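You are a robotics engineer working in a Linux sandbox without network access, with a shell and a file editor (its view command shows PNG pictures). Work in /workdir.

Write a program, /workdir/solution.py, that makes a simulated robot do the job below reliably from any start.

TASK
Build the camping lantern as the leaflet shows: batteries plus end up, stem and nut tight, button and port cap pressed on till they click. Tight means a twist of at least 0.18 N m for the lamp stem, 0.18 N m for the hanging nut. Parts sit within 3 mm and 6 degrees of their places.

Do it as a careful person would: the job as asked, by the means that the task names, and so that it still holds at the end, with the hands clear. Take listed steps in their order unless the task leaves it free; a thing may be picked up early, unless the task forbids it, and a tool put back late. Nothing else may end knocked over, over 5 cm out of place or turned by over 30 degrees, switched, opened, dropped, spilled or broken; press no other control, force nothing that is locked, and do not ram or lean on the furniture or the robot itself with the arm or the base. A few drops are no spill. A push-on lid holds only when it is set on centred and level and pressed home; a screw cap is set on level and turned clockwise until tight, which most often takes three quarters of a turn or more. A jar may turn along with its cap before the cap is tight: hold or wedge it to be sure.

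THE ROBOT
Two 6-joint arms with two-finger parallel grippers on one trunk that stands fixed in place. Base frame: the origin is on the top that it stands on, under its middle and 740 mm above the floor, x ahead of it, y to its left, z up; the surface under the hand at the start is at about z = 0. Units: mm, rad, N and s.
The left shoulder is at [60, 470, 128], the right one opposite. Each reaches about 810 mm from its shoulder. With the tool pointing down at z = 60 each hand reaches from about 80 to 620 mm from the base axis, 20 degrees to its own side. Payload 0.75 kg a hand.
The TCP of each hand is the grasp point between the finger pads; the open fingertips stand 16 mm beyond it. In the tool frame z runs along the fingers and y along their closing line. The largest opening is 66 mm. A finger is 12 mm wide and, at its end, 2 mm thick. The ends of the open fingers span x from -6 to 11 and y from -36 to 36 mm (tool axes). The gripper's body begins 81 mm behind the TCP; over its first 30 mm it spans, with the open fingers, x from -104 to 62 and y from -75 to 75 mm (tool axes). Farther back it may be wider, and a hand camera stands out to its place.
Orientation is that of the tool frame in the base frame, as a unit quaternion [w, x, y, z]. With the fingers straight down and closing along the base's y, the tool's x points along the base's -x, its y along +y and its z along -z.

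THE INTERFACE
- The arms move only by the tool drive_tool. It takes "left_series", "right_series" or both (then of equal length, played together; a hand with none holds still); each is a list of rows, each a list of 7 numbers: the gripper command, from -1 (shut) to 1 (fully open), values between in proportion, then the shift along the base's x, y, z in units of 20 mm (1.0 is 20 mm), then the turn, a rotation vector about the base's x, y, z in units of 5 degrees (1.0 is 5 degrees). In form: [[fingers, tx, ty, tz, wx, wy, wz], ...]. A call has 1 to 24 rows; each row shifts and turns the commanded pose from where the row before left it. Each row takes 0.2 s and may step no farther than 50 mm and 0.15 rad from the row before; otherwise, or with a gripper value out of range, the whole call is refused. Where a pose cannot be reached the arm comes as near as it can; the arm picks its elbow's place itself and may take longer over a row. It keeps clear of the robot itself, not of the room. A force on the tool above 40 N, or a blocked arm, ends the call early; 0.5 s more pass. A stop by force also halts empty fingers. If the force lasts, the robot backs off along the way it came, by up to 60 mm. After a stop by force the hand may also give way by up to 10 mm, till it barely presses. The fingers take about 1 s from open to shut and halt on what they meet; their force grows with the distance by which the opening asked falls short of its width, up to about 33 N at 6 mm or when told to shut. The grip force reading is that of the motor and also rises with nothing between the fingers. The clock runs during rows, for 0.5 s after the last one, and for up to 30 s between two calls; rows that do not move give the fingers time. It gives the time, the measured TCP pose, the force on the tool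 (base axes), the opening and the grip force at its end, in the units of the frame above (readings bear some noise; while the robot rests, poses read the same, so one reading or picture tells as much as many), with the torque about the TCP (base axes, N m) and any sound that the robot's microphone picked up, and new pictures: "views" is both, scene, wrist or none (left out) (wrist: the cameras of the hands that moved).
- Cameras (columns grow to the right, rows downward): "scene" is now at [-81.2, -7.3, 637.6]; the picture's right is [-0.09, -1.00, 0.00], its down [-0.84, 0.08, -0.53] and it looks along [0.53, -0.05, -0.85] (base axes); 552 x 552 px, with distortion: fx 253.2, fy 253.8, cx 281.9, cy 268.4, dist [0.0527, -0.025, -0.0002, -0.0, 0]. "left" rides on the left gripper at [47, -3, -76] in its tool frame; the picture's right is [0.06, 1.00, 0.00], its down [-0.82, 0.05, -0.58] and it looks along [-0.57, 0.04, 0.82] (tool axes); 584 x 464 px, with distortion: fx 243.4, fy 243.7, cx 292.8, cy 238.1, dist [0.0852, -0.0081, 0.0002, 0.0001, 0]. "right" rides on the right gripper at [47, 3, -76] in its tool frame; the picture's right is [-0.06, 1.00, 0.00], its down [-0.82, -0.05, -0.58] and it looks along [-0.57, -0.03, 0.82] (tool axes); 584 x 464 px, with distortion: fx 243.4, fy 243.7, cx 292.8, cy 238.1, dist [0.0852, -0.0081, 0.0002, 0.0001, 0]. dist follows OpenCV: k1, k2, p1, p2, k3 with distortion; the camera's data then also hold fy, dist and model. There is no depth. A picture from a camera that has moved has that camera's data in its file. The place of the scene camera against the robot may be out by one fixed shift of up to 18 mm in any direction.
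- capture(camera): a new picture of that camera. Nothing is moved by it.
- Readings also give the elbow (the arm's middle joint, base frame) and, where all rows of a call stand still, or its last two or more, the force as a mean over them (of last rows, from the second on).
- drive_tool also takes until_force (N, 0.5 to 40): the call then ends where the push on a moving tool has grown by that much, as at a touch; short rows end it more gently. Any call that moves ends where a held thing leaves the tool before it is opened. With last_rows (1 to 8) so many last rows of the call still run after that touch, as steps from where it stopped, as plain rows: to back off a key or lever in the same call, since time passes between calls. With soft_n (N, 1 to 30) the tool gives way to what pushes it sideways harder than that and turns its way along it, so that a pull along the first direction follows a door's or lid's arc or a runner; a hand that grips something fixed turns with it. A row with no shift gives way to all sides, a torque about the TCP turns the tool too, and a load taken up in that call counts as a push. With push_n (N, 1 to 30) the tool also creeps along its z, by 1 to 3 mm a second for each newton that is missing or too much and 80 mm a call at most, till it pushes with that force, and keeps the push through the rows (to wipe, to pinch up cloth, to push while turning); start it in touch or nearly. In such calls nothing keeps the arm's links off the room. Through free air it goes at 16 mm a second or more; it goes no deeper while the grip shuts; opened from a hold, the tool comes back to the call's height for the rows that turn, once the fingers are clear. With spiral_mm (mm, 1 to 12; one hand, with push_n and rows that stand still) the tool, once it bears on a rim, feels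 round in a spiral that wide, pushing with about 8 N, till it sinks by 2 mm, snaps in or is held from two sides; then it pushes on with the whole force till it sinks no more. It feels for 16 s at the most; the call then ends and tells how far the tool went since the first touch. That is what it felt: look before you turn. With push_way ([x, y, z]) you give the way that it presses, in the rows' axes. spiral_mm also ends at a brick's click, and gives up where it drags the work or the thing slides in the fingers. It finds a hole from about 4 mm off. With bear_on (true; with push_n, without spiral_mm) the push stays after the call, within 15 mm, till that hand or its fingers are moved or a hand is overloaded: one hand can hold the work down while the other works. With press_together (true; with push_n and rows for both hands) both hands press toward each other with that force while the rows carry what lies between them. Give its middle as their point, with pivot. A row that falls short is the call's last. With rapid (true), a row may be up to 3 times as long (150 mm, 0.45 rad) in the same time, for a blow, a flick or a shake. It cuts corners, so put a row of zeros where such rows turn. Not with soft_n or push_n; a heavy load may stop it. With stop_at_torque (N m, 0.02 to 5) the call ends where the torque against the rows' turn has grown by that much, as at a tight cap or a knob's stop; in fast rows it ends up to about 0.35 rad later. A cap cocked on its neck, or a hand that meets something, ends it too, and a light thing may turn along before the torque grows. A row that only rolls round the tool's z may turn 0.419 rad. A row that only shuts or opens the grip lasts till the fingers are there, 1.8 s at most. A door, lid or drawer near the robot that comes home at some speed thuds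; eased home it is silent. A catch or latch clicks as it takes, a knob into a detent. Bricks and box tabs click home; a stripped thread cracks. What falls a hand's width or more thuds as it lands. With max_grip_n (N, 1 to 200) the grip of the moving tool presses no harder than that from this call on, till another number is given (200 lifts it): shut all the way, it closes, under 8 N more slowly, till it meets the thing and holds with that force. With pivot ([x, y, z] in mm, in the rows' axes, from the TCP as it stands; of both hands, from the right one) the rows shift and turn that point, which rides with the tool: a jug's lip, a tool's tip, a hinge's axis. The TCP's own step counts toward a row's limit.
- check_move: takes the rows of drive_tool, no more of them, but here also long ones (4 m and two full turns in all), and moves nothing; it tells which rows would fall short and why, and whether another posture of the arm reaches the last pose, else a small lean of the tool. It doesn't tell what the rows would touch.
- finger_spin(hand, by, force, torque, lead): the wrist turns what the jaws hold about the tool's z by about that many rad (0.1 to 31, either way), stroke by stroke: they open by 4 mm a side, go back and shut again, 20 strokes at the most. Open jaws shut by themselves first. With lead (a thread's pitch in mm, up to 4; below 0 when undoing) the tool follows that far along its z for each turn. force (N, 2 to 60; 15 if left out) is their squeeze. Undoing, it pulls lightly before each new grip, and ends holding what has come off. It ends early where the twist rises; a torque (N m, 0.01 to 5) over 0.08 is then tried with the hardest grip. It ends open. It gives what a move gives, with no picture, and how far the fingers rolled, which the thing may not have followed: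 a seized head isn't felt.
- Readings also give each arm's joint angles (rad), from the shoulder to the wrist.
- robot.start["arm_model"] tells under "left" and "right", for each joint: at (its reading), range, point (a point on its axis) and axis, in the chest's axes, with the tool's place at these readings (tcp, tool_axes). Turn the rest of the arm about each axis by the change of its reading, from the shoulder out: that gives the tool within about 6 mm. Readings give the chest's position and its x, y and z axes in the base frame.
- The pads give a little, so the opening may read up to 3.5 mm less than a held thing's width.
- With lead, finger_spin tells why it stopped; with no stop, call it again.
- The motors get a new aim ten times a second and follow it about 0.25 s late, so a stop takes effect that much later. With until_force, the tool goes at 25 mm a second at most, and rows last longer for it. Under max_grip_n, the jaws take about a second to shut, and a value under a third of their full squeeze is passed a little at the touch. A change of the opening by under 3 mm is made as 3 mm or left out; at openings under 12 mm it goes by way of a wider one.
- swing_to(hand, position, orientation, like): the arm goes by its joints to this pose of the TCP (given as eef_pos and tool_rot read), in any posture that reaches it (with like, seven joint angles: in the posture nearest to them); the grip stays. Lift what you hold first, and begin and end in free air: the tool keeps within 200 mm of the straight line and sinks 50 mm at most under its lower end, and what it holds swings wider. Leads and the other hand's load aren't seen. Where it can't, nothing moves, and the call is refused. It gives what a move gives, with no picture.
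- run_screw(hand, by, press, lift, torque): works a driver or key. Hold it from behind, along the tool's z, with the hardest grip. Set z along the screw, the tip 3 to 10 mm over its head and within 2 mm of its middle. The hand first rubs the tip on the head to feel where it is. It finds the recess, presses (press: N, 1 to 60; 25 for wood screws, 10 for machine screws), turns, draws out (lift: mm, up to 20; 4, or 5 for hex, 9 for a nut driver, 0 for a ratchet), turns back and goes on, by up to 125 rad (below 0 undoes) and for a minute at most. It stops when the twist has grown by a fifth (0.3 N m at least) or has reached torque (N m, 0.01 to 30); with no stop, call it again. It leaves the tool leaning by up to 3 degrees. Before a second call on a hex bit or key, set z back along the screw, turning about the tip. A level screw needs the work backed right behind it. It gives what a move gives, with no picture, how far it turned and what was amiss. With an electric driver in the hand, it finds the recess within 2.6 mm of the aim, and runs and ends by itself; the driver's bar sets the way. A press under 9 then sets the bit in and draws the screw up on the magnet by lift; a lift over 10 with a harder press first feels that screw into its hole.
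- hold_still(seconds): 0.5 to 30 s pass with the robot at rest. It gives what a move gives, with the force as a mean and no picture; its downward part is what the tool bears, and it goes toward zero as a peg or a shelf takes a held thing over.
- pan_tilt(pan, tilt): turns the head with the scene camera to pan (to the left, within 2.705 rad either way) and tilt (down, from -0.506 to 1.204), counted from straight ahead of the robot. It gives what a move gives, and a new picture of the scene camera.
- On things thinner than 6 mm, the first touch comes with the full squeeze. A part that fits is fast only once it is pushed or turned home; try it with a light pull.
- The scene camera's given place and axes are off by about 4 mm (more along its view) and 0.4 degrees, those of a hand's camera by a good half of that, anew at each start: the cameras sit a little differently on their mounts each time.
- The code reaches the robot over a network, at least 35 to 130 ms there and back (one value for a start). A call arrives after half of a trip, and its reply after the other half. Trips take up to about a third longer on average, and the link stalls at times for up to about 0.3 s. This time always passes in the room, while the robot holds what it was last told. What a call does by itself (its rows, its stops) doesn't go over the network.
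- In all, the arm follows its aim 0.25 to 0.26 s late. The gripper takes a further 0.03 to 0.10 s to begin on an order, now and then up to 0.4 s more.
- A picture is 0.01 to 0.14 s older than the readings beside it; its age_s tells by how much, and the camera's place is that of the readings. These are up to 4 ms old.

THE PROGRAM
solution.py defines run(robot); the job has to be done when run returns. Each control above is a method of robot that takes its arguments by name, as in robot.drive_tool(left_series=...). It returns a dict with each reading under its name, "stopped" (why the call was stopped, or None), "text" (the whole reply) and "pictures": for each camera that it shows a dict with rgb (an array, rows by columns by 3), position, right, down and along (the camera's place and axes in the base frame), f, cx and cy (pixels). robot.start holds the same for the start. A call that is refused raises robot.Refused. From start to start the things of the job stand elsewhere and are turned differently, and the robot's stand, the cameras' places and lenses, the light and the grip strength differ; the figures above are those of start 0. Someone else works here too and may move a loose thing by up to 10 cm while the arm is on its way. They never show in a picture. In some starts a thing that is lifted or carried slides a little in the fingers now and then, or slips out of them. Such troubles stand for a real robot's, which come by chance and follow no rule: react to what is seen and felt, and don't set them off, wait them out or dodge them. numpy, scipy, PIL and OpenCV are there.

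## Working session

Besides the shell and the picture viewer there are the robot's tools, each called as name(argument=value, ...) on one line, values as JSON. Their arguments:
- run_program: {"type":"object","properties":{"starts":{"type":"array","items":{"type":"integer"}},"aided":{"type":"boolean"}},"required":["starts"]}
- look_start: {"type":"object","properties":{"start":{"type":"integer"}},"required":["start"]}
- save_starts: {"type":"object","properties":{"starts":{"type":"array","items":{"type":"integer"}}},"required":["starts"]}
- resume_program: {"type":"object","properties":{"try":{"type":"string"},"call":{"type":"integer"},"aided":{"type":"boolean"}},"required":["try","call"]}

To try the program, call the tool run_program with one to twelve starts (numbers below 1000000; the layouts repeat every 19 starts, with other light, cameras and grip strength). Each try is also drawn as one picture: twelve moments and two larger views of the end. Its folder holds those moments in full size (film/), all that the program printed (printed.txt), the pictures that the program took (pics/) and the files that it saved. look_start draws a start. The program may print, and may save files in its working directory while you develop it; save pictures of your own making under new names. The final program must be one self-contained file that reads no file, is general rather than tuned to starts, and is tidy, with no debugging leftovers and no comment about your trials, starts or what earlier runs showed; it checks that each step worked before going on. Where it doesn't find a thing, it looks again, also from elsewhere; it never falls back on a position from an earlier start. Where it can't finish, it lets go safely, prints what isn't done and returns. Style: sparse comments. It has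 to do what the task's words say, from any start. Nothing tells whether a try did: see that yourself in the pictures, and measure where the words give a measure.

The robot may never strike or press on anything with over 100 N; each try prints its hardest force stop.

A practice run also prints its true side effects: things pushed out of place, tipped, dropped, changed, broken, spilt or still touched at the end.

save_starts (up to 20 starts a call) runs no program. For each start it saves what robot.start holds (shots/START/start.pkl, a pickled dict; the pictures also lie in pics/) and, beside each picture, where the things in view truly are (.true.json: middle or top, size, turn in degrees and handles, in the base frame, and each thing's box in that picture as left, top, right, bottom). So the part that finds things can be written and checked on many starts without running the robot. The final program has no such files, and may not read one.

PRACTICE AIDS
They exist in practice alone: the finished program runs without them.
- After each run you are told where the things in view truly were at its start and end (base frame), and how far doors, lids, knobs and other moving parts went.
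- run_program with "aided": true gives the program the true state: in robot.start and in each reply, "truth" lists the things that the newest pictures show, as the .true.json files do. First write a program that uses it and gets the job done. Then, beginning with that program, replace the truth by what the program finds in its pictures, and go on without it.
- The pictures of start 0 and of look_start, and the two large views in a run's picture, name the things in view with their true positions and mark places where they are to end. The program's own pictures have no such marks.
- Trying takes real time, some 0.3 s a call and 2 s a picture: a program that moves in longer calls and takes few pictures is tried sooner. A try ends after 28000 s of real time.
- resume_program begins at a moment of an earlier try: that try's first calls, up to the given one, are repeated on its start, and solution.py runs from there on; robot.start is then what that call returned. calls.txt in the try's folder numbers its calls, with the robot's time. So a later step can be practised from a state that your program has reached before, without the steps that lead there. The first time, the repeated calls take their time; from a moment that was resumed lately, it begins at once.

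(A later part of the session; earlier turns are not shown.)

```bash
cd /workdir; cat src/a_geom.py src/b_shapes.py
```

```text
"""Builds the camping lantern with two arms, guided by the scene and hand cameras.

One Kalman filter holds the errors of the arms and cameras and the pose of every part; each picture
refines it by fitting the parts' outlines. Lengths are in mm, angles in rad.
"""
import contextlib
import copy
import itertools

import cv2
import numpy as np
from numpy.linalg import inv, norm
from scipy.spatial import ConvexHull, cKDTree
from scipy.spatial.transform import Rotation

X, Y, Z = np.eye(3)
PI = np.pi
DEG = PI / 180


class Trouble(Exception):
    """A step cannot be done as things stand."""


class NoWay(Trouble):
    """An arm finds no free way to a pose."""


# ---------------------------------------------------------------- geometry

def rot(w):
    return cv2.Rodrigues(np.asarray(w, float))[0]


def rotvec(R):
    return Rotation.from_matrix(R).as_rotvec()


def frame(p=(0, 0, 0), R=np.eye(3)):
    T = np.eye(4)
    T[:3, :3], T[:3, 3] = R, p
    return T


def upright(x, y, z=0, yaw=0):
    return frame((x, y, z), rot(Z * yaw))


def shifted(T, d):
    return frame(T[:3, 3] + d, T[:3, :3])


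def nudge(d):
    return frame(d[:3], rot(d[3:]))


def carry(T, points):
    return np.asarray(points, float) @ T[:3, :3].T + T[:3, 3]


def adjoint(T):
    R = T[:3, :3]
    return np.block([[R, np.cross(T[:3, 3], R.T).T], [np.zeros((3, 3)), R]])


def unit(v):
    return v / (norm(v, axis=-1, keepdims=True) + 1e-9)


def bearing(v):
    return np.arctan2(v[1], v[0])


def level(angle):
    return np.stack([np.cos(angle), np.sin(angle), 0 * angle], -1)


def wrap(angle):
    return (angle + PI) % (2 * PI) - PI


def lean(T):
    return np.arccos(np.clip(T[2, 2], -1, 1))


def heading(azimuth, pitch=0):
    """Tool axes: fingers down, camera looking towards azimuth, fingers swung that way by pitch."""
    return rot(Z * azimuth) @ rot(-Y * pitch) @ np.diag([-1.0, 1, -1])


# ---------------------------------------------------------------- kinematics

FLANGE = np.array([[0, 0, 1.0], [0, 1, 0], [-1, 0, 0]])
UPPER_ARM, CRANK, FOREARM, HAND = 305.94, 0.1974, 300, 200
JOINT_MIN = np.array([-3.0, -1.75, 0.46, -2.6, 0.2, -2.95])
JOINT_MAX = np.array([3.0, 1.18, 2.8, 2.6, 2.1, 2.95])


def forward(shoulder, q):
    """The tool frame, and the axis and a point of each joint."""
    waist = rot(Z * q[0])
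    elbow = shoulder + waist @ rot(Y * (q[1] + CRANK)) @ Z * UPPER_ARM
    fore = waist @ rot(Y * (q[1] + q[2] - PI / 2))
    wrist = elbow + fore[:, 0] * FOREARM
    bent = fore @ rot(X * q[3]) @ rot(Y * q[4])
    tool = frame(wrist + HAND * bent[:, 0], bent @ rot(X * q[5]) @ FLANGE)
    axes = np.array([Z, waist[:, 1], waist[:, 1], fore[:, 0], bent[:, 1], bent[:, 0]])
    return tool, axes, np.array([shoulder, shoulder, elbow, wrist, wrist, wrist])


def inverse(shoulder, T, strict=True):
    """Joint angles for a tool frame; if strict, None outside the comfortable range."""
    w = T[:3, 3] - HAND * T[:3, 2] - shoulder
    d = norm(w)
    rise = np.arccos(np.clip((UPPER_ARM ** 2 + d * d - FOREARM ** 2) / (2 * UPPER_ARM * d), -1, 1))
    bend = np.arccos(np.clip((UPPER_ARM ** 2 + FOREARM ** 2 - d * d) / (2 * UPPER_ARM * FOREARM), -1, 1))
    q = [bearing(w), np.arccos(w[2] / d) - rise - CRANK, PI - bend + CRANK]
    L = (rot(Z * q[0]) @ rot(Y * (q[1] + q[2] - PI / 2))).T @ T[:3, :3] @ FLANGE.T
    q = np.array(q + [np.arctan2(L[1, 0], -L[2, 0]), np.arccos(np.clip(L[0, 0], -1, 1)),
                      np.arctan2(L[0, 1], L[0, 2])])
    return None if strict and ((q < JOINT_MIN) | (q > JOINT_MAX)).any() else q


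# ---------------------------------------------------------------- shapes

def circle(r, z, x=0, y=0, n=None):
    """Points and tangents of a level circle; with a negative radius it runs clockwise."""
    n = n or max(48, int(2 * PI * abs(r)))
    a = np.arange(n) * 2 * PI / n
    return level(a) * r + (x, y, z), level(a + PI / 2)


def segment(a, b):
    a, b = np.array(a, float), np.array(b, float)
    f = np.arange(1.5, norm(b - a) - 1)[:, None]
    return a + f * unit(b - a), unit(b - a) + 0 * f


def corners(box):
    return np.array(list(itertools.product(*np.reshape(box, (3, 2)))), float)


def box_edges(box):
    return [segment(a, b) for a, b in itertools.combinations(corners(box), 2) if (a != b).sum() == 1]


def turned(*profile, x=0, y=0):
    """The cones (x, y, r0, z0, r1, z1) of a solid of revolution given by points (r, z)."""
    return [(x, y, *a, *b) for a, b in zip(profile, profile[1:]) if b[1] > a[1]]


def grid(xs, ys, zs):
    return np.stack(np.meshgrid(xs, ys, zs, indexing='ij'), -1).reshape(-1, 3).astype(float)


def box_gap(points, boxes):
    points = points[:, None]
    return norm(np.maximum(boxes[..., 0] - points, points - boxes[..., 1]).clip(0), axis=2).min(initial=60)


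def box_cloud(boxes):
    return np.vstack([grid(*[np.linspace(a, b, int(2 + (b - a) / 15)) for a, b in box]) for box in boxes])


class Shape:
    """Solids, the sharp edges that a camera sees on them, and points of known colour."""

    def __init__(self, cones=(), boxes=(), edges=(), skin=(), belly=(), plain=False):
        self.cones = np.array(cones, float).reshape(-1, 6)
        self.boxes = np.array(boxes, float).reshape(-1, 3, 2)
        self.edge, self.tangent = map(np.vstack, zip(*edges))
        self.skin = dict(skin)
        self.belly = belly  # radius, height and half-axis of the outer and inner bulge of a glass
        self.plain = plain  # nothing shows within the silhouette
        cloud = [circle(np.interp(z, (z0, z1), (r0, r1)), z, x, y, int(4 + max(r0, r1) / 2))[0]
                 for x, y, r0, z0, r1, z1 in self.cones for z in np.linspace(z0, z1, int(2 + (z1 - z0) / 15))]
        self.cloud = np.vstack(cloud + [box_cloud([box]) for box in self.boxes])
        self.middle = (self.cloud.min(0) + self.cloud.max(0)) / 2
        self.span = norm(self.cloud - self.middle, axis=1).max()
        self.radius, self.height = self.cones[:, [2, 4]].max(initial=0), self.cloud[:, 2].max()

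    def outline(self, eye, step):
        """Points and tangents of the edges and of the silhouette, about step apart."""
        keep = np.diff(np.arange(len(self.edge) + 1) // max(step, 1)) > 0
        points, tangents = [self.edge[keep]], [self.tangent[keep]]
        for x, y, r0, z0, r1, z1 in self.cones:
            slope, d = (r1 - r0) / (z1 - z0), eye - (x, y, z0)
            c = (r0 + slope * d[2]) / (norm(d[:2]) + 1e-6)
            n = int((z1 - z0) * norm(d[:2]) / norm(d) / step + 0.5)
            if abs(c) < 0.95 and n and not (self.belly and slope):
                for side in (1, -1):
                    out, h = level(bearing(d) + side * np.arccos(c)), (np.arange(n)[:, None] + 0.5) / n * (z1 - z0)
                    points.append((x, y, z0) + out * (r0 + slope * h) + Z * h)
                    tangents.append(side * unit(out * slope + Z) + 0 * h)
        for r, z, half in self.belly[int(norm(eye) > 400):]:
            d = (eye - Z * z) / (r, r, half)
            across = unit(np.cross(d, Z + 1e-3 * X))
            axes = np.array([across, np.cross(unit(d), across), unit(d)]) * (r, r, half)
            p, t = circle(np.sqrt(max(1 - 1 / (d @ d), 0)), 1 / norm(d), n=int(2 * PI * r / step))
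            keep = abs(p @ axes[:, 2]) < 0.6 * half
            points.append(p[keep] @ axes + Z * z)
            tangents.append(unit(t[keep] @ axes))
        points, tangents = np.vstack(points), np.vstack(tangents)
        keep = ~self.hides(points + 40 * unit(points - eye), eye, -0.15) if self.plain else slice(None)
        return points[keep], tangents[keep]

    def hides(self, points, eye, margin):
        """Which points the solids, grown by margin, hide from the eye."""
        hidden = np.zeros(len(points), bool)
        p, d = points[:, None], (eye - points)[:, None] + 1e-6
        if len(self.boxes):
            a, b = (self.boxes[..., 0] - margin - p) / d, (self.boxes[..., 1] + margin - p) / d
            hidden |= (np.minimum(a, b).max(2).clip(0) < np.maximum(a, b).min(2).clip(max=1)).any(1)
        if len(self.cones):
            x, y, r0, z0, r1, z1 = self.cones.T
            a, b = (z0 - margin - p[..., 2]) / d[..., 2], (z1 + margin - p[..., 2]) / d[..., 2]
            first, last = np.minimum(a, b).clip(0), np.maximum(a, b).clip(max=1)
            slope = (r1 - r0) / (z1 - z0)
            u, v, r, dr = p[..., 0] - x, p[..., 1] - y, r0 + margin + slope * (p[..., 2] - z0), slope * d[..., 2]
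            A = d[..., 0] ** 2 + d[..., 1] ** 2 - dr ** 2
            B = u * d[..., 0] + v * d[..., 1] - r * dr
            s = np.array([first, last, np.clip(-B / A, first, last)])
            hidden |= ((first < last) & ((A * s * s + 2 * B * s + u * u + v * v - r * r).min(0) < 0)).any(1)
        return hidden


def hoops(*circles):
    return np.vstack([circle(r, z, n=16)[0] for r, z in circles])


def knob(r, h, colour):
    return Shape(turned((r, 0), (r, h - 1.8), (r - 1.8, h)), edges=[circle(r, 0), circle(r, h - 1.8), circle(r - 1.8, h)],
                 skin={colour: hoops((r, 0.3 * h), (r, 0.6 * h), (0.5 * r, h), (0.7 * r, 0))}, plain=True)


DECK = 40
WELLS = 29 * level(np.arange(4) * PI / 2)[:, :2]
ROD_HOLES = 54.2 * level(np.arange(4) * PI / 2 + PI / 4)[:, :2]
PINS = {'button': (-17.9, -84.85), 'cap': (19.65, -84.8)}
SOCKETS = [(-56 - 42.7 * i, 0) for i in range(4)]
RACK_BOARD = (-204.5, 25, -25, 25, 0, 8)
LEAFLET = (0, 2, -211, 211, 0, 300)


def base_shape():
    rim, tangent = circle(63.8, DECK)
    free = (abs(rim[:, 0]) > 38) | (rim[:, 1] > 0)
    console = [(-37, -53), (-37, -103), (37, -103), (37, -53)]
    edges = [(rim[free], tangent[free]), (rim[free] - Z * (DECK - 0.5), tangent[free])]
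    edges += [segment((*a, z), (*b, z)) for a, b in zip(console, console[1:]) for z in (0.5, DECK)]
    edges += [segment((*a, 0.5), (*a, DECK)) for a in console[1:3]]
    edges += [circle(13.4, DECK, *w) for w in WELLS] + [circle(3.3, DECK, *h) for h in ROD_HOLES]
    top = np.vstack([hoops((46, DECK), (60, DECK), (63.8, 20)), grid((-30, -8, 8, 30), (-66, -76, -97), [DECK])])
    return Shape(turned((63.8, 0.5), (63.8, DECK)) + turned((4, DECK), (4, 100)), [(-37, 37, -103, -50, 0.5, DECK)],
                 edges, {'green': top})


def rack_shape(filled=()):
    """The rack, with the stem and rods that stand at the filled places."""
    cones = [(x, y, 10, 8, 10, 35) for x, y in SOCKETS] + [(x, y, 3, 35, 3, 168) for x, y in filled if x]
    skin = {'brown': grid(np.linspace(-198, 18, 12), (-17, 17), [8]), 'wood': grid((-228, -216, 40), (-15, 0, 15), [0])}
    if (0, 0) in filled:
        cones += turned((12.5, 8), (12.5, 88), (3, 88), (3, 144))
        skin['white'] = hoops((12.5, 20), (12.5, 45), (12.5, 70))
    return Shape(cones, [RACK_BOARD], box_edges(RACK_BOARD) + [circle(10, 35, *s) for s in SOCKETS], skin)


SHAPES = {
    'leaflet': Shape(boxes=[LEAFLET], edges=[segment((0, y, 0), (0, y, 150)) for y in (-211, 211)]
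                     + [segment((0, -211, 0), (0, 211, 0))],
                     skin={'grey': grid([0], np.linspace(-200, 200, 20), [10]),
                           'wood': grid([0], (-240, -225, 225, 240), np.linspace(5, 45, 5))}),
    'base': base_shape(),
    'hood': Shape(turned((64, 0), (64, 14), (22, 26), (22, 40)),
                  edges=[circle(64, 0), circle(64, 14), circle(22, 40), circle(4.5, 40)],
                  skin={'green': hoops((58, 16), (40, 21), (12, 40))}),
    'cover': Shape(turned((47.9, 0), (47.9, 27), (24.8, 27), (24.8, 45)),
                   edges=[circle(47.9, 0), circle(47.9, 27), circle(24.8, 45), circle(4.4, 45)],
                   skin={'green': hoops((48, 12), (40, 27), (15, 45))}),
    'reflector': Shape(turned((24, 0), (24, 6), (44.8, 6), (44.8, 9.2), (14.6, 9.2), (14.6, 23.4)),
                       edges=[circle(44.8, 9.2), circle(14.6, 23.4), circle(3.4, 23.4)],
                       skin={'grey': hoops((39, 9.2), (28, 9.2))}),
    'rack': rack_shape(),
    'stem': Shape(turned((12.5, 0), (12.5, 79.6), (2.8, 79.6), (2.8, 136)), edges=[circle(12.5, 79.6), circle(2.8, 136)],
                  skin={'white': hoops((12.5, 30), (12.5, 50), (12.5, 70), (8, 79.6))}),
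    'rod': Shape(turned((2.9, 0), (2.9, 160)), edges=[circle(2.9, 0), circle(2.9, 160)]),
    'diffuser': Shape(turned((18, 0), (18, 73.5)), edges=[circle(18, 0), circle(18, 73.5), circle(14, 73.5)],
                      skin={'white': hoops((18, 20), (18, 45), (18, 65), (16, 73.5))}),
    'battery': Shape(turned((13, 0), (13, 48)), edges=[circle(13, 0), circle(13, 48)],
                     skin={'blue': hoops((13, 16), (13, 28), (13, 38.8)), 'grey': hoops((8, 48), (13, 9.2))}),
    'seal': Shape(turned((30.2, 0), (30.2, 7.6)), edges=[circle(30.2, 0), circle(30.2, 7.6), circle(25.5, 7.6)],
                  skin={'red': hoops((27.8, 7.6), (30.2, 4))}),
    'button': knob(12, 17.6, 'yellow'),
    'nut': Shape(turned((9.2, 0), (9.2, 5.7), (16.4, 5.7), (16.4, 18.4), (12, 18.4), (12, 21.3)),
                 edges=[circle(9.2, 0), circle(16.4, 5.7), circle(16.4, 18.4), circle(12, 21.3)],
                 skin={'black': hoops((16.4, 9), (16.4, 15), (13, 5.7), (14, 18.4)), 'yellow': hoops((9.2, 2), (6.5, 0))}),
    'cap': knob(8.9, 15.4, 'black'),
    'globe': Shape(turned((28, 0), (28, 14), (39, 29), (44.5, 50), (39, 71), (28, 86), (28, 100)),
                   edges=[circle(28.1, 100), circle(-25, 100)], belly=[(43.7, 50, 41), (40.6, 50, 39)],
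                   skin={'pale': hoops((36, 50), (30, 40), (30, 60))}),
}
```

```bash
cd /workdir; cat src/c_vision.py
```

```text
# ---------------------------------------------------------------- pictures

def ramp(value, zero, one):
    return np.clip((value - zero) / (one - zero), 0, 1)


class View:
    """A picture with the camera that took it. Colours are judged against the wood of the table."""

    def __init__(self, picture, camera):
        self.camera, self.signed = camera, False
        self.f = np.array([picture['f'], picture.get('fy', picture['f'])])
        self.centre = np.array([picture['cx'], picture['cy']])
        self.dist = np.array(picture.get('dist', np.zeros(5)), float)
        self.rgb = cv2.GaussianBlur(picture['rgb'].astype(np.float32), (0, 0), 0.6)
        self.range = np.zeros(self.rgb.shape[:2], np.float32)  # how far the sight is free
        self.range[3:-3, 3:-3] = np.inf
        light = np.log(self.rgb + 8)
        warmth, tint = light[..., 0] - light[..., 2], light[..., 0] - light[..., 1]
        wood = (abs(warmth - 0.55) < 0.2) & (abs(tint - 0.22) < 0.1) & (self.rgb[..., 0] > 80)
        if wood.mean() > 0.04:
            camera.wood = np.median(self.rgb[wood], 0)
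        r, g, b = cv2.split(self.rgb * (WOOD / camera.wood).astype(np.float32))
        self.feature = cv2.merge([(r + g + b) / 3, 1.3 * (r - g), 1.3 * ((r + g) / 2 - b)])
        self.slope = [cv2.Sobel(self.feature, -1, 1 - i, i) / 8 for i in (0, 1)]
        blue, green = np.log((b + 8) / (r + 8)), np.log((g + 8) / (r + 8))
        bright = np.maximum(np.maximum(r, g), b)
        lit = ramp(bright, 25, 45)
        plain = lit * ramp(green, 0.2, 0.1) * ramp(blue, 0.35, 0.2)
        self.colour = {
            'green': lit * ramp(green, 0.1, 0.3) * ramp(green - blue, 0.1, 0.3),
            'blue': lit * ramp(blue, 0.2, 0.5) * ramp(blue - green, 0.05, 0.2),
            'red': lit * ramp(green, -0.4, -0.6),
            'yellow': ramp(bright, 50, 80) * ramp(green - blue, 0.7, 1.0),
            'brown': lit * ramp(blue, -0.72, -0.88) * ramp(green, -0.75, -0.6),
            'wood': lit * ramp(abs(blue + 0.58), 0.25, 0.15) * ramp(abs(green + 0.22), 0.15, 0.08),
            'black': ramp(bright, 100, 60) * ramp(green, 0.3, 0.15),
            'grey': plain * ramp(blue, -0.35, -0.2),
            'white': plain * ramp(blue, -0.48, -0.36) * ramp(bright, 70, 110)}
        wood = self.colour['wood'] * ramp(blue, -0.42, -0.52) + 1e-4
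        usual = cv2.blur(wood * blue.clip(-0.75, -0.5), (121, 121)) / cv2.blur(wood, (121, 121))
        self.colour['pale'] = plain * ramp(blue - usual, 0.04, 0.12) * ramp(blue, -0.1, -0.25)
        self.haze = np.log((np.minimum(np.minimum(r, g), b) + 20) / (bright + 20))

    def glassy(self):
        """The same view, in which edges are those of the haze that glass lays over what is behind it."""
        view = copy.copy(self)
        view.feature, view.signed = cv2.merge([300 * self.haze] * 3), True
        view.slope = [cv2.Sobel(view.feature, -1, 1 - i, i) / 8 for i in (0, 1)]
        return view

    def pixels(self, local):
        p = local[..., :2] / np.maximum(local[..., 2:], 1)
        rr = np.minimum((p * p).sum(-1, keepdims=True), 3)
        k1, k2, p1, p2, k3 = self.dist
        p = p * (1 + rr * (k1 + rr * (k2 + rr * k3))) + 2 * p[..., :1] * p[..., 1:] * (p1, p2) \
            + (rr + 2 * p * p) * (p2, p1)
        return p * self.f + self.centre

    def project(self, points):
        return self.pixels(carry(inv(self.camera.pose()), points))

    def on_plane(self, uv, z):
        """Where the rays through these pixels reach height z; nan if they don't."""
        K = np.array([[self.f[0], 0, self.centre[0]], [0, self.f[1], self.centre[1]], [0, 0, 1]])
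        p = cv2.undistortPoints(np.array(uv, float).reshape(-1, 1, 2), K, self.dist)[:, 0]
        T = self.camera.pose()
        d = np.c_[p, np.ones(len(p))] @ T[:3, :3].T
        s = (z - T[2, 3]) / d[:, 2:]
        return T[:3, 3] + d * np.where(s > 0, s, np.nan)

    def sample(self, image, uv):
        uv = np.atleast_2d(uv).astype(np.float32)
        uv = uv if uv.ndim == 3 else uv[None]
        return cv2.remap(image, uv[..., 0], uv[..., 1], cv2.INTER_LINEAR, borderMode=cv2.BORDER_CONSTANT)

    def shows(self, points):
        local = carry(inv(self.camera.pose()), points)
        u, v = self.pixels(local).round().astype(int).clip(0, np.array(self.range.shape[::-1]) - 1).T
        return (local[:, 2] > 15) & (norm(local[:, :2], axis=1) < 1.6 * local[:, 2]) & (local[:, 2] < self.range[v, u])

    def cover(self, points, grow):
        """Rule out what lies in or behind the hull of these points."""
        local = carry(inv(self.camera.pose()), points)
        if len(ahead := local[local[:, 2] > 5]) > 2:
            hull = cv2.convexHull(self.pixels(ahead).clip(-3000, 3000).round().astype(np.int32))
            limit, depth = np.full_like(self.range, np.inf), local[:, 2].min() - 15
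            cv2.fillConvexPoly(limit, hull, depth)
            self.range = np.minimum(self.range, cv2.polylines(limit, [hull], True, depth, 2 * grow + 1))

    def trace(self, points, tangents):
        """Pixels and pixel normals of a curve."""
        uv = self.project(points)
        d = unit(self.project(points + 0.1 * tangents) - uv)
        return uv, np.c_[d[:, 1], -d[:, 0]]

    def motion(self, points, normals):
        """How far each point's pixel moves along its normal for a twist of the points."""
        T = self.camera.pose()
        local = carry(inv(T), points)
        uv = self.pixels(local)
        d = np.array([((self.pixels(local + 0.01 * a) - uv) * normals).sum(1) for a in T[:3, :3]]).T / 0.01
        return np.c_[d, np.cross(points, d)]

    def contrast(self, step):
        return step[..., 0] if self.signed else norm(step, axis=2)

    def edges(self, uv, normals, reach, from_dark=False):
        """The best edge within reach along each normal, and a weight for it."""
        offsets = np.arange(-reach - 1.5, reach + 1.6, 0.5)
        line = uv[:, None] + normals[:, None] * offsets[:, None]
        along = normals[:, None, ::-1] * (1.2, -1.2)
        f = sum(self.sample(self.feature, line + k * along) for k in (-1, 0, 1)) / 3
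        step = (f[:, 4:] - f[:, :-4]) / 2
        g = step[..., 0] * (f[:, :-4, 0] < 80) if from_dark else self.contrast(step)
        mid, offsets = g[:, 1:-1].clip(0), offsets[3:-3]
        merit = (mid >= g[:, :-2]) * (mid > g[:, 2:]) * mid / (mid + 15) * np.exp(-0.8 * (offsets / reach) ** 2)
        i, j = np.arange(len(uv)), merit.argmax(1)
        a, b, c = g[i, j], g[i, j + 1], g[i, j + 2]
        found = offsets[j] + 0.25 * np.clip((a - c) / np.minimum(a - 2 * b + c, -1e-6), -1, 1)
        return uv + normals * found[:, None], (merit.max(1) > 0) * b * b / (b * b + 36)

    def sharpness(self, uv, normals):
        """For each column of pixels, how well the picture's edges run across these normals."""
        nu, nv = normals.T[..., None]
        gu, gv = (self.sample(s, uv) for s in self.slope)
        across, along = gu * nu[..., None] + gv * nv[..., None], gu * nv[..., None] - gv * nu[..., None]
        sharp = np.maximum(self.contrast(across) - abs(self.contrast(along)), 0)
        return (sharp / (sharp + 5)).mean(0)

    def match(self, uv, normals, skin, reach, stride):
        """The shift of an outline and its coloured points that suits the picture best, and its score."""
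        best = np.zeros(2)
        uv, normals = uv[::1 + len(uv) // 120], normals[::1 + len(uv) // 120]
        for reach, stride in ((reach, stride), (stride, 0.5)):
            steps = np.arange(-(reach // stride), reach // stride + 1) * stride
            shifts = best + grid(steps, steps, [0])[:, :2]
            score = self.sharpness(uv[:, None] + shifts, normals)
            if skin:
                colours = np.vstack([self.sample(self.colour[name], p[:, None] + shifts) for name, p in skin.items()])
                score += (colours.mean(0) - score) * min(len(colours) / 30, 0.5)
            best = shifts[score.argmax()]
        return best, score.max()


WOOD = np.array([165.0, 131, 88])
```

```bash
cd /workdir; cat src/d_world.py
```

```text
# ---------------------------------------------------------------- estimation

JOSTLE = np.array([1, 1, 0, 0, 0, DEG])
WOBBLE = np.array([1, 1, 0, 0.03, 0.03, 0])


class Filter:
    """Mean and covariance of all the small corrections."""

    def __init__(self):
        self.x, self.P = np.zeros(0), np.zeros((0, 0))

    def add(self, sigma):
        index = len(self.x) + np.arange(len(sigma))
        self.x, self.P = np.pad(self.x, (0, len(sigma))), np.pad(self.P, (0, len(sigma)))
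        self.reset(index, sigma)
        return index

    def reset(self, index, sigma):
        self.x[index] = self.P[index] = self.P[:, index] = 0
        self.loosen(index, sigma)

    def loosen(self, index, sigma):
        self.P[index, index] += np.square(sigma)

    def fade(self, index, sigma, keep):
        self.x[index] *= keep
        self.P[index] *= keep
        self.P[:, index] *= keep
        self.loosen(index, sigma * np.sqrt(1 - keep ** 2))

    def observe(self, H, miss, sigma):
        gain = self.P @ H / (H @ self.P @ H + sigma ** 2)
        self.x, self.P = self.x + gain * miss, self.P - np.outer(gain, H @ self.P)


class Node:
    """A frame that rides on a parent frame (or stands in the room), with an estimated correction."""

    def __init__(self, state, parent=None, local=np.eye(4), sigma=np.zeros(6)):
        self.state, self.index = state, state.add(sigma)
        self.put(parent, local, sigma)

    def put(self, parent, local, sigma, pivot=None):
        """Start afresh; sigma is along and about the parent's axes through the pivot."""
        self.parent, self.local = parent, local
        self.pivot = frame(local[:3, 3] if pivot is None else pivot)
        self.state.reset(self.index, sigma)

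    def pass_to(self, parent, sigma, pivot=None):
        """Ride on another parent from now on, keeping what is known of the pose."""
        above, G = (parent.pose(), self.gain() - parent.gain()) if parent else (np.eye(4), self.gain())
        self.parent, self.local = parent, inv(above) @ self.pose()
        self.pivot = frame(self.local[:3, 3] if pivot is None else pivot)
        J = np.eye(len(self.state.x))
        J[self.index] = inv(adjoint(above @ self.pivot)) @ G
        self.state.x[self.index], self.state.P = 0, J @ self.state.P @ J.T
        self.state.loosen(self.index, sigma)

    def pin(self, point, other, axis, value, sigma):
        """Learn how far along an axis of the other frame (or of the room) a point of this one lies."""
        T, G = (other.pose(), self.gain() - other.gain()) if other else (np.eye(4), self.gain())
        p, a = carry(self.pose(), point), T[:3, :3] @ axis
        self.state.observe(np.r_[a, np.cross(p, a)] @ G, value - a @ (p - T[:3, 3]), sigma)

    def doubt(self, other):
        """The level direction in which the origin's place on another frame is least sure, and by how much."""
        H = np.c_[[X, Y], np.cross(self.at, [X, Y])] @ (self.gain() - other.gain())
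        variances, axes = np.linalg.eigh(H @ self.state.P @ H.T)
        return np.r_[axes[:, 1], 0], np.sqrt(variances[1])

    def relative(self):
        return self.pivot @ nudge(self.state.x[self.index]) @ shifted(self.local, -self.pivot[:3, 3])

    def pose(self):
        return self.parent.pose() @ self.relative() if self.parent else self.relative()

    def gain(self):
        """The twist of this frame for a change of each state."""
        G = self.parent.gain() if self.parent else np.zeros((6, len(self.state.x)))
        pivot = shifted(self.pivot, self.state.x[self.index[:3]])
        G[:, self.index] += adjoint(self.parent.pose() @ pivot if self.parent else pivot)
        return G

    @property
    def at(self):
        return self.pose()[:3, 3]


class Camera(Node):
    wood = WOOD


class Thing(Node):
    def __init__(self, state, kind):
        super().__init__(state)
        self.kind, self.shape, self.rest = kind, SHAPES[kind], np.eye(4)
        self.found = self.fitted = self.tumbled = self.endwise = False

    @property
    def known(self):
        return self.found and getattr(self.parent, 'known', True)

    @property
    def held(self):
        return hasattr(self.parent, 'load')

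    @property
    def lies(self):
        return bool(lean(self.pose()) > 50 * DEG)

    @property
    def yaw(self):
        return bearing(self.pose()[:3, 2 if self.lies else 0])

    @property
    def middle(self):
        return carry(self.pose(), self.shape.middle)

    def swap_ends(self):
        self.put(None, self.pose() @ frame(Z * self.shape.height, rot(X * PI)), 3 * JOSTLE, self.middle)


def camera_frame(picture):
    u, _, vt = np.linalg.svd(np.array([picture['right'], picture['down'], picture['along']], float).T)
    return frame(picture['position'], u @ vt)


class World:
    """The things on the table, and how pictures tell where they are."""

    def __init__(self):
        self.state = Filter()
        self.things = []

    def add(self, kind):
        self.things.append(Thing(self.state, kind))
        return self.things[-1]

    def visible(self, view, thing, T, local):
        """Which of the thing's own points the view shows when the thing is at T."""
        points, eye = carry(T, local), view.camera.at
        keep = view.shows(points) & (bool(thing.shape.belly) | ~thing.shape.hides(local, carry(inv(T), eye), -0.3))
        middle = carry(T, thing.shape.middle)
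        for other in self.things:
            if other.known and other is not thing and (other.fitted or not other.shape.belly) and keep.any():
                d = other.middle - eye
                aside = norm(d - unit(middle - eye) * np.clip(d @ unit(middle - eye), 0, norm(middle - eye)))
                if aside < other.shape.span + thing.shape.span:
                    back = inv(other.pose())
                    keep &= ~other.shape.hides(carry(back, points), carry(back, eye), 2 if thing.held else -0.3)
        return keep

    def outline(self, view, thing, T):
        eye = carry(inv(T), view.camera.at)
        spacing = np.clip(thing.shape.span / 8, 1, 4 * norm(eye - thing.shape.middle) / view.f[0])
        points, tangents = thing.shape.outline(eye, spacing)
        keep = self.visible(view, thing, T, points)
        return points[keep], tangents[keep]

    def skin(self, view, thing, T):
        seen = {name: p[self.visible(view, thing, T, p)] for name, p in thing.shape.skin.items()}
        return {name: view.project(carry(T, p)) for name, p in seen.items() if len(p)}

    def align(self, view, uv, normals, covariance, skin, reach):
        """The outline, shifted and scaled within what is in doubt so that it suits the picture best."""
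        centre = uv.mean(0)
        swell = ((uv - centre) * normals).sum(1)
        doubt = min(2 * np.sqrt(swell @ covariance @ swell) / (swell @ swell), 0.08)
        n = min(int(doubt * abs(swell).mean() / 1.2), 3)
        tries = [centre + (uv - centre) * (1 + doubt * i / max(n, 1)) for i in range(-n, n + 1)]
        found = [view.match(p, normals, skin, reach, 1 + (reach > 12) + (reach > 45)) for p in tries]
        best = np.argmax([score for _, score in found])
        return tries[best] + found[best][0]

    def swing(self, view, uv, normals, covariance):
        """A rod's outline, moved in the two ways that are most in doubt so that it suits the picture best."""
        variances, modes = np.linalg.eigh(covariance)
        modes = modes[:, -2:] * np.sqrt(variances[-2:])
        amounts = grid(*[np.linspace(-3, 3, 2 * int(4 * size) + 3) for size in abs(modes).max(0).clip(max=15)], [0])[:, :2].T
        tries = uv[:, None] + normals[:, None] * (modes @ amounts)[..., None]
        return tries[:, np.argmax(view.sharpness(tries, normals) - 0.01 * (amounts ** 2).sum(0))]

    def fit(self, view, thing, within=90):
        """Refine the estimate by the thing's outline. Returns how much of it is seen, False, or None if out of sight."""
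        state, start = self.state, self.state.x.copy()
        view = view.glassy() if thing.shape.belly else view
        G = thing.gain() - view.camera.gain()
        S = G @ state.P @ G.T
        slender = thing.kind == 'rod'
        core = Z if slender else 1  # the width of a shiny rod tells nothing of its distance
        least = 30 if slender and view.camera.parent is not thing.parent else 14
        for turn, reach in enumerate((5, 4, 3, 2.5, 2)):
            T = thing.pose()
            if turn in (0, 2):
                local, tangents = self.outline(view, thing, T)
                if len(local) < least:
                    state.x = start
                    return None
            uv, normals = view.trace(carry(T, local), tangents @ T[:3, :3].T)
            if turn == 0:
                J = view.motion(carry(T, local * core), normals)
                doubt = 3 * np.sqrt(((J @ S) * J).sum(1).max())
                if doubt > 4 and slender:
                    uv, reach = self.swing(view, uv, normals, J @ S @ J.T), 2.5
                elif doubt > 4:
                    uv = self.align(view, uv, normals, J @ S @ J.T, self.skin(view, thing, T), min(doubt, within))
                reach = np.clip(doubt, 2.5, reach)
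            target, weight = view.edges(uv, normals, reach)
            for _ in range(2):
                miss = ((target - view.project(carry(thing.pose(), local))) * normals).sum(1)
                spread = ((target - uv) * normals).sum(1) if turn == 0 else miss
                J = view.motion(carry(thing.pose(), local * core), normals)
                Jw = J.T * weight / (1 + (spread / (0.3 * reach)) ** 2) / 1.2 ** 2
                blend = inv(np.eye(6) + Jw @ J @ S)
                pull = blend @ Jw @ (miss + J @ G @ (state.x - start))
                state.x = start + state.P @ G.T @ pull
        thing.support = np.mean(weight * (abs(miss) < 1.2))
        skin = self.skin(view, thing, thing.pose())
        colours = np.concatenate([view.sample(view.colour[name], p)[0] for name, p in skin.items()] + [[1]])
        thing.colour, thing.surprise = colours.mean(), pull @ S @ pull
        faint = 0.55 if thing.shape.belly else 1
        if thing.support < (0.45 * faint if thing.colour > 0.4 * faint else 0.65) or thing.surprise > 40:
            state.x = start
            return False
        PG = state.P @ G.T
        state.P = state.P - PG @ blend @ Jw @ J @ PG.T
        state.P = (state.P + state.P.T) / 2
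        return thing.support

    def wrong_way_round(self, view, thing):
        """Whether a thing's foot (a battery's band, a cap's hole or sharp rim) shows at its top; None if unclear."""
        def shade(image, r, z):
            points = hoops((r, z))
            points = carry(thing.pose(), points[self.visible(view, thing, thing.pose(), points)])
            return np.median(view.sample(image, view.project(points))) if len(points) > 3 else np.nan

        def swapped():
            thing.swap_ends()
            return (self.fit(view, thing, 3) or 0) + self.rate(view, thing, thing.pose(), 0)[0]
        if thing.kind == 'battery':
            difference = shade(view.colour['blue'], 13, 9.2) - shade(view.colour['blue'], 13, 38.8)
            return None if thing.lies and not abs(difference) > 0.25 else difference > 0.25
        if thing.kind in PINS and thing.lies:
            difference = swapped() - swapped()
            return difference > 0 if abs(difference) > 0.08 else None
        top = thing.shape.height
        return thing.kind in PINS and shade(view.rgb, 1.5, top) + 1 < 0.75 * shade(view.rgb, 6.6, top)

    def unexplained(self, view, thing):
        """The part of the picture that no other thing accounts for."""
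        view = copy.copy(view)
        for other in self.things:
            if (other.fitted or other.known and other is not thing) and not other.shape.belly and other.parent is not thing:
                view.cover(carry(other.pose(), other.shape.cloud), 1)
        return np.isinf(view.range).astype(np.uint8)

    def prospects(self, view, thing, rest):
        """Places on the table where the thing's colour shows."""
        colour, patch = next(iter(thing.shape.skin.items()))
        free = self.unexplained(view, thing)
        spots = TABLE + Z * carry(rest, patch)[:, 2].mean()
        uv, shown = view.project(spots), view.shows(spots.reshape(-1, 3)).reshape(spots.shape[:2])
        amount, wood = (view.sample(view.colour[name] * free, uv) * shown for name in (colour, 'wood'))
        if thing.kind == 'leaflet':
            amount = cv2.blur(amount * np.roll(wood, 4, 0), (106, 15))
            for side in (-70, 70):
                amount *= np.roll(cv2.blur(wood, (20, 10)), (-6, side), (0, 1))
        else:
            size = np.clip(thing.shape.span * 0.75, 6, 45) / 4
            amount = cv2.GaussianBlur(amount, (0, 0), size) - cv2.GaussianBlur(amount, (0, 0), 2.5 * size)
            table = cv2.convexHull(cv2.findNonZero((cv2.blur(wood, (9, 9)) > 0.5 * wood.max() - 0.01).astype(np.uint8)))
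            amount *= cv2.fillConvexPoly(np.zeros_like(amount), table, 1)
        peak = (amount == cv2.dilate(amount, np.ones((7, 7)))) & (amount > 0.02)
        return spots[peak][np.argsort(-amount[peak])]

    def rate(self, view, thing, T, within=30):
        """How well the thing near T suits the picture, and the pose that suits best."""
        view = view.glassy() if thing.shape.belly else view
        local, tangents = self.outline(view, thing, T)
        skin = self.skin(view, thing, T)
        colour, patch = next(iter(thing.shape.skin.items()))
        facing = (~thing.shape.hides(patch, carry(inv(T), view.camera.at), -0.3)).sum()
        if len(local) < 14 or len(skin.get(colour, ())) <= 0.45 * facing or view.shows(carry(T, thing.shape.cloud)).mean() < 0.4:
            return 0, T
        middle = carry(T, [patch.mean(0)])
        reach = 2 + min((6 + 0.3 * thing.shape.span) * view.f[0] / norm(middle - view.camera.at), within)
        shift, score = view.match(*view.trace(carry(T, local), tangents @ T[:3, :3].T), skin, reach, max(1, reach // 10))
        if thing.kind != 'leaflet':
            hull = cv2.convexHull(view.project(carry(T, thing.shape.cloud)).astype(np.float32))[:, 0] + shift
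            around = hull + 4 * unit(hull - hull.mean(0))
            score -= 0.5 * view.sample(view.colour[colour], around).mean()
        moved = view.on_plane(view.project(middle) + shift, middle[0, 2]) - middle
        return (score, shifted(T, moved[0])) if np.isfinite(moved).all() else (0, T)

    def search(self, view, thing, groups, near, within):
        """Look for the thing on the table, resting in one of the given groups of ways."""
        patch, rated = next(iter(thing.shape.skin.values())).mean(0), []
        for rests in groups:
            spots = [near] * (within < 100) + [p for p in self.prospects(view, thing, rests[0]) if norm((p - near)[:2]) < within]
            poses = [shifted(rest, (spot - carry(rest, patch)) * (1, 1, 0))
                     for spot in spots[:5 if len(rests) > 1 else 12] for rest in rests]
            rated += sorted([self.rate(view, thing, T) for T in poses], key=lambda r: -r[0])[:6 if len(rests) > 1 else 3]
        return self.choose(view, thing, rated, len(groups[-1]) > 1)

    def search_rod(self, view, rod):
        """A fallen rod shows as a streak that is greyer than both its sides."""
        streaks, steps, free = [], np.arange(-320, 320, 2), self.unexplained(view, rod)
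        before, centre = (rod.parent, rod.relative()), np.nan_to_num(view.on_plane(view.centre, 3)[0])
        wood = view.colour['wood'] * (view.haze < -0.4) * (view.feature[..., 0] > 70)
        for yaw in np.arange(0, 180, 3) * DEG:
            spots = carry(upright(*centre, yaw), grid(steps, steps, [0])).reshape(len(steps), -1, 3)
            uv = view.project(spots)
            haze = view.sample(view.haze, uv)
            ridge = ramp(haze - cv2.dilate(haze, np.uint8([[1, 0, 0, 0, 0, 0, 0, 0, 1]])), 0.08, 0.22)
            on_table = (cv2.blur(view.sample(wood, uv), (31, 31)) > 0.35) & (abs(spots).max(2) < 700)
            streak = cv2.blur(ridge * view.sample(free, uv) * on_table, (2, 80), borderType=cv2.BORDER_CONSTANT)
            streaks.append((streak.max(), frame(spots[streak == streak.max()][0], rot(Z * yaw) @ rot(Y * PI / 2))))
        for score, T in sorted(streaks, key=lambda streak: -streak[0])[:6]:
            rod.put(None, T @ frame(-80 * Z), np.array([4, 4, 2, 0.02, 0.02, 0.04]), T[:3, 3])
            if score > 0.4 and self.fit(view, rod, within=3):
                return True
        rod.put(*before, WOBBLE)
        return False

    def choose(self, view, thing, rated, turns):
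        """Put the thing at the best of these rated poses, if the picture bears it out."""
        state, best = self.state, 0
        chosen = *_, x, P = thing.parent, thing.local, thing.pivot, state.x, state.P
        for score, T in rated:
            if score > 0.37:
                state.x, state.P = x.copy(), P.copy()
                thing.put(None, T, np.array([30, 30, 0, 0, 0, 0.2 * turns]), carry(T, thing.shape.middle))
                support = self.fit(view, thing, within=3)
                if support and (score := max(score, self.rate(view, thing, thing.pose(), 0)[0])) > 0.4:
                    if (merit := score + 0.5 * support * turns) > best:
                        best, chosen = merit, (None, thing.local, thing.pivot, state.x, state.P)
        thing.parent, thing.local, thing.pivot, state.x, state.P = chosen
        thing.found |= best > 0
        thing.score = best
        return best > 0


TABLE = grid(np.arange(-140, 760, 4), np.arange(-680, 680, 4), [0]).reshape(-1, 340, 3)


def standing(kind):
    """The ways in which a thing of this kind can stand on the table."""
    if kind == 'leaflet':
        return [frame(R=rot(Z * yaw * DEG) @ rot(Y * 35 * DEG)) for yaw in range(-24, 25, 2)]
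    return [upright(0, 0, 0, yaw * DEG)
            for yaw in range(0, 360, {'base': 15, 'rack': 5}.get(kind, 360))]


def lying(kind):
    shape = SHAPES[kind]
    tilts = (68, 90, 112) if shape.belly else (90,)
    return [frame(Z * shape.radius, rot(Z * yaw * DEG) @ rot(Y * tilt * DEG)) @ frame(-Z * shape.height / 2)
            for yaw in range(0, 360, 20) for tilt in tilts]
```

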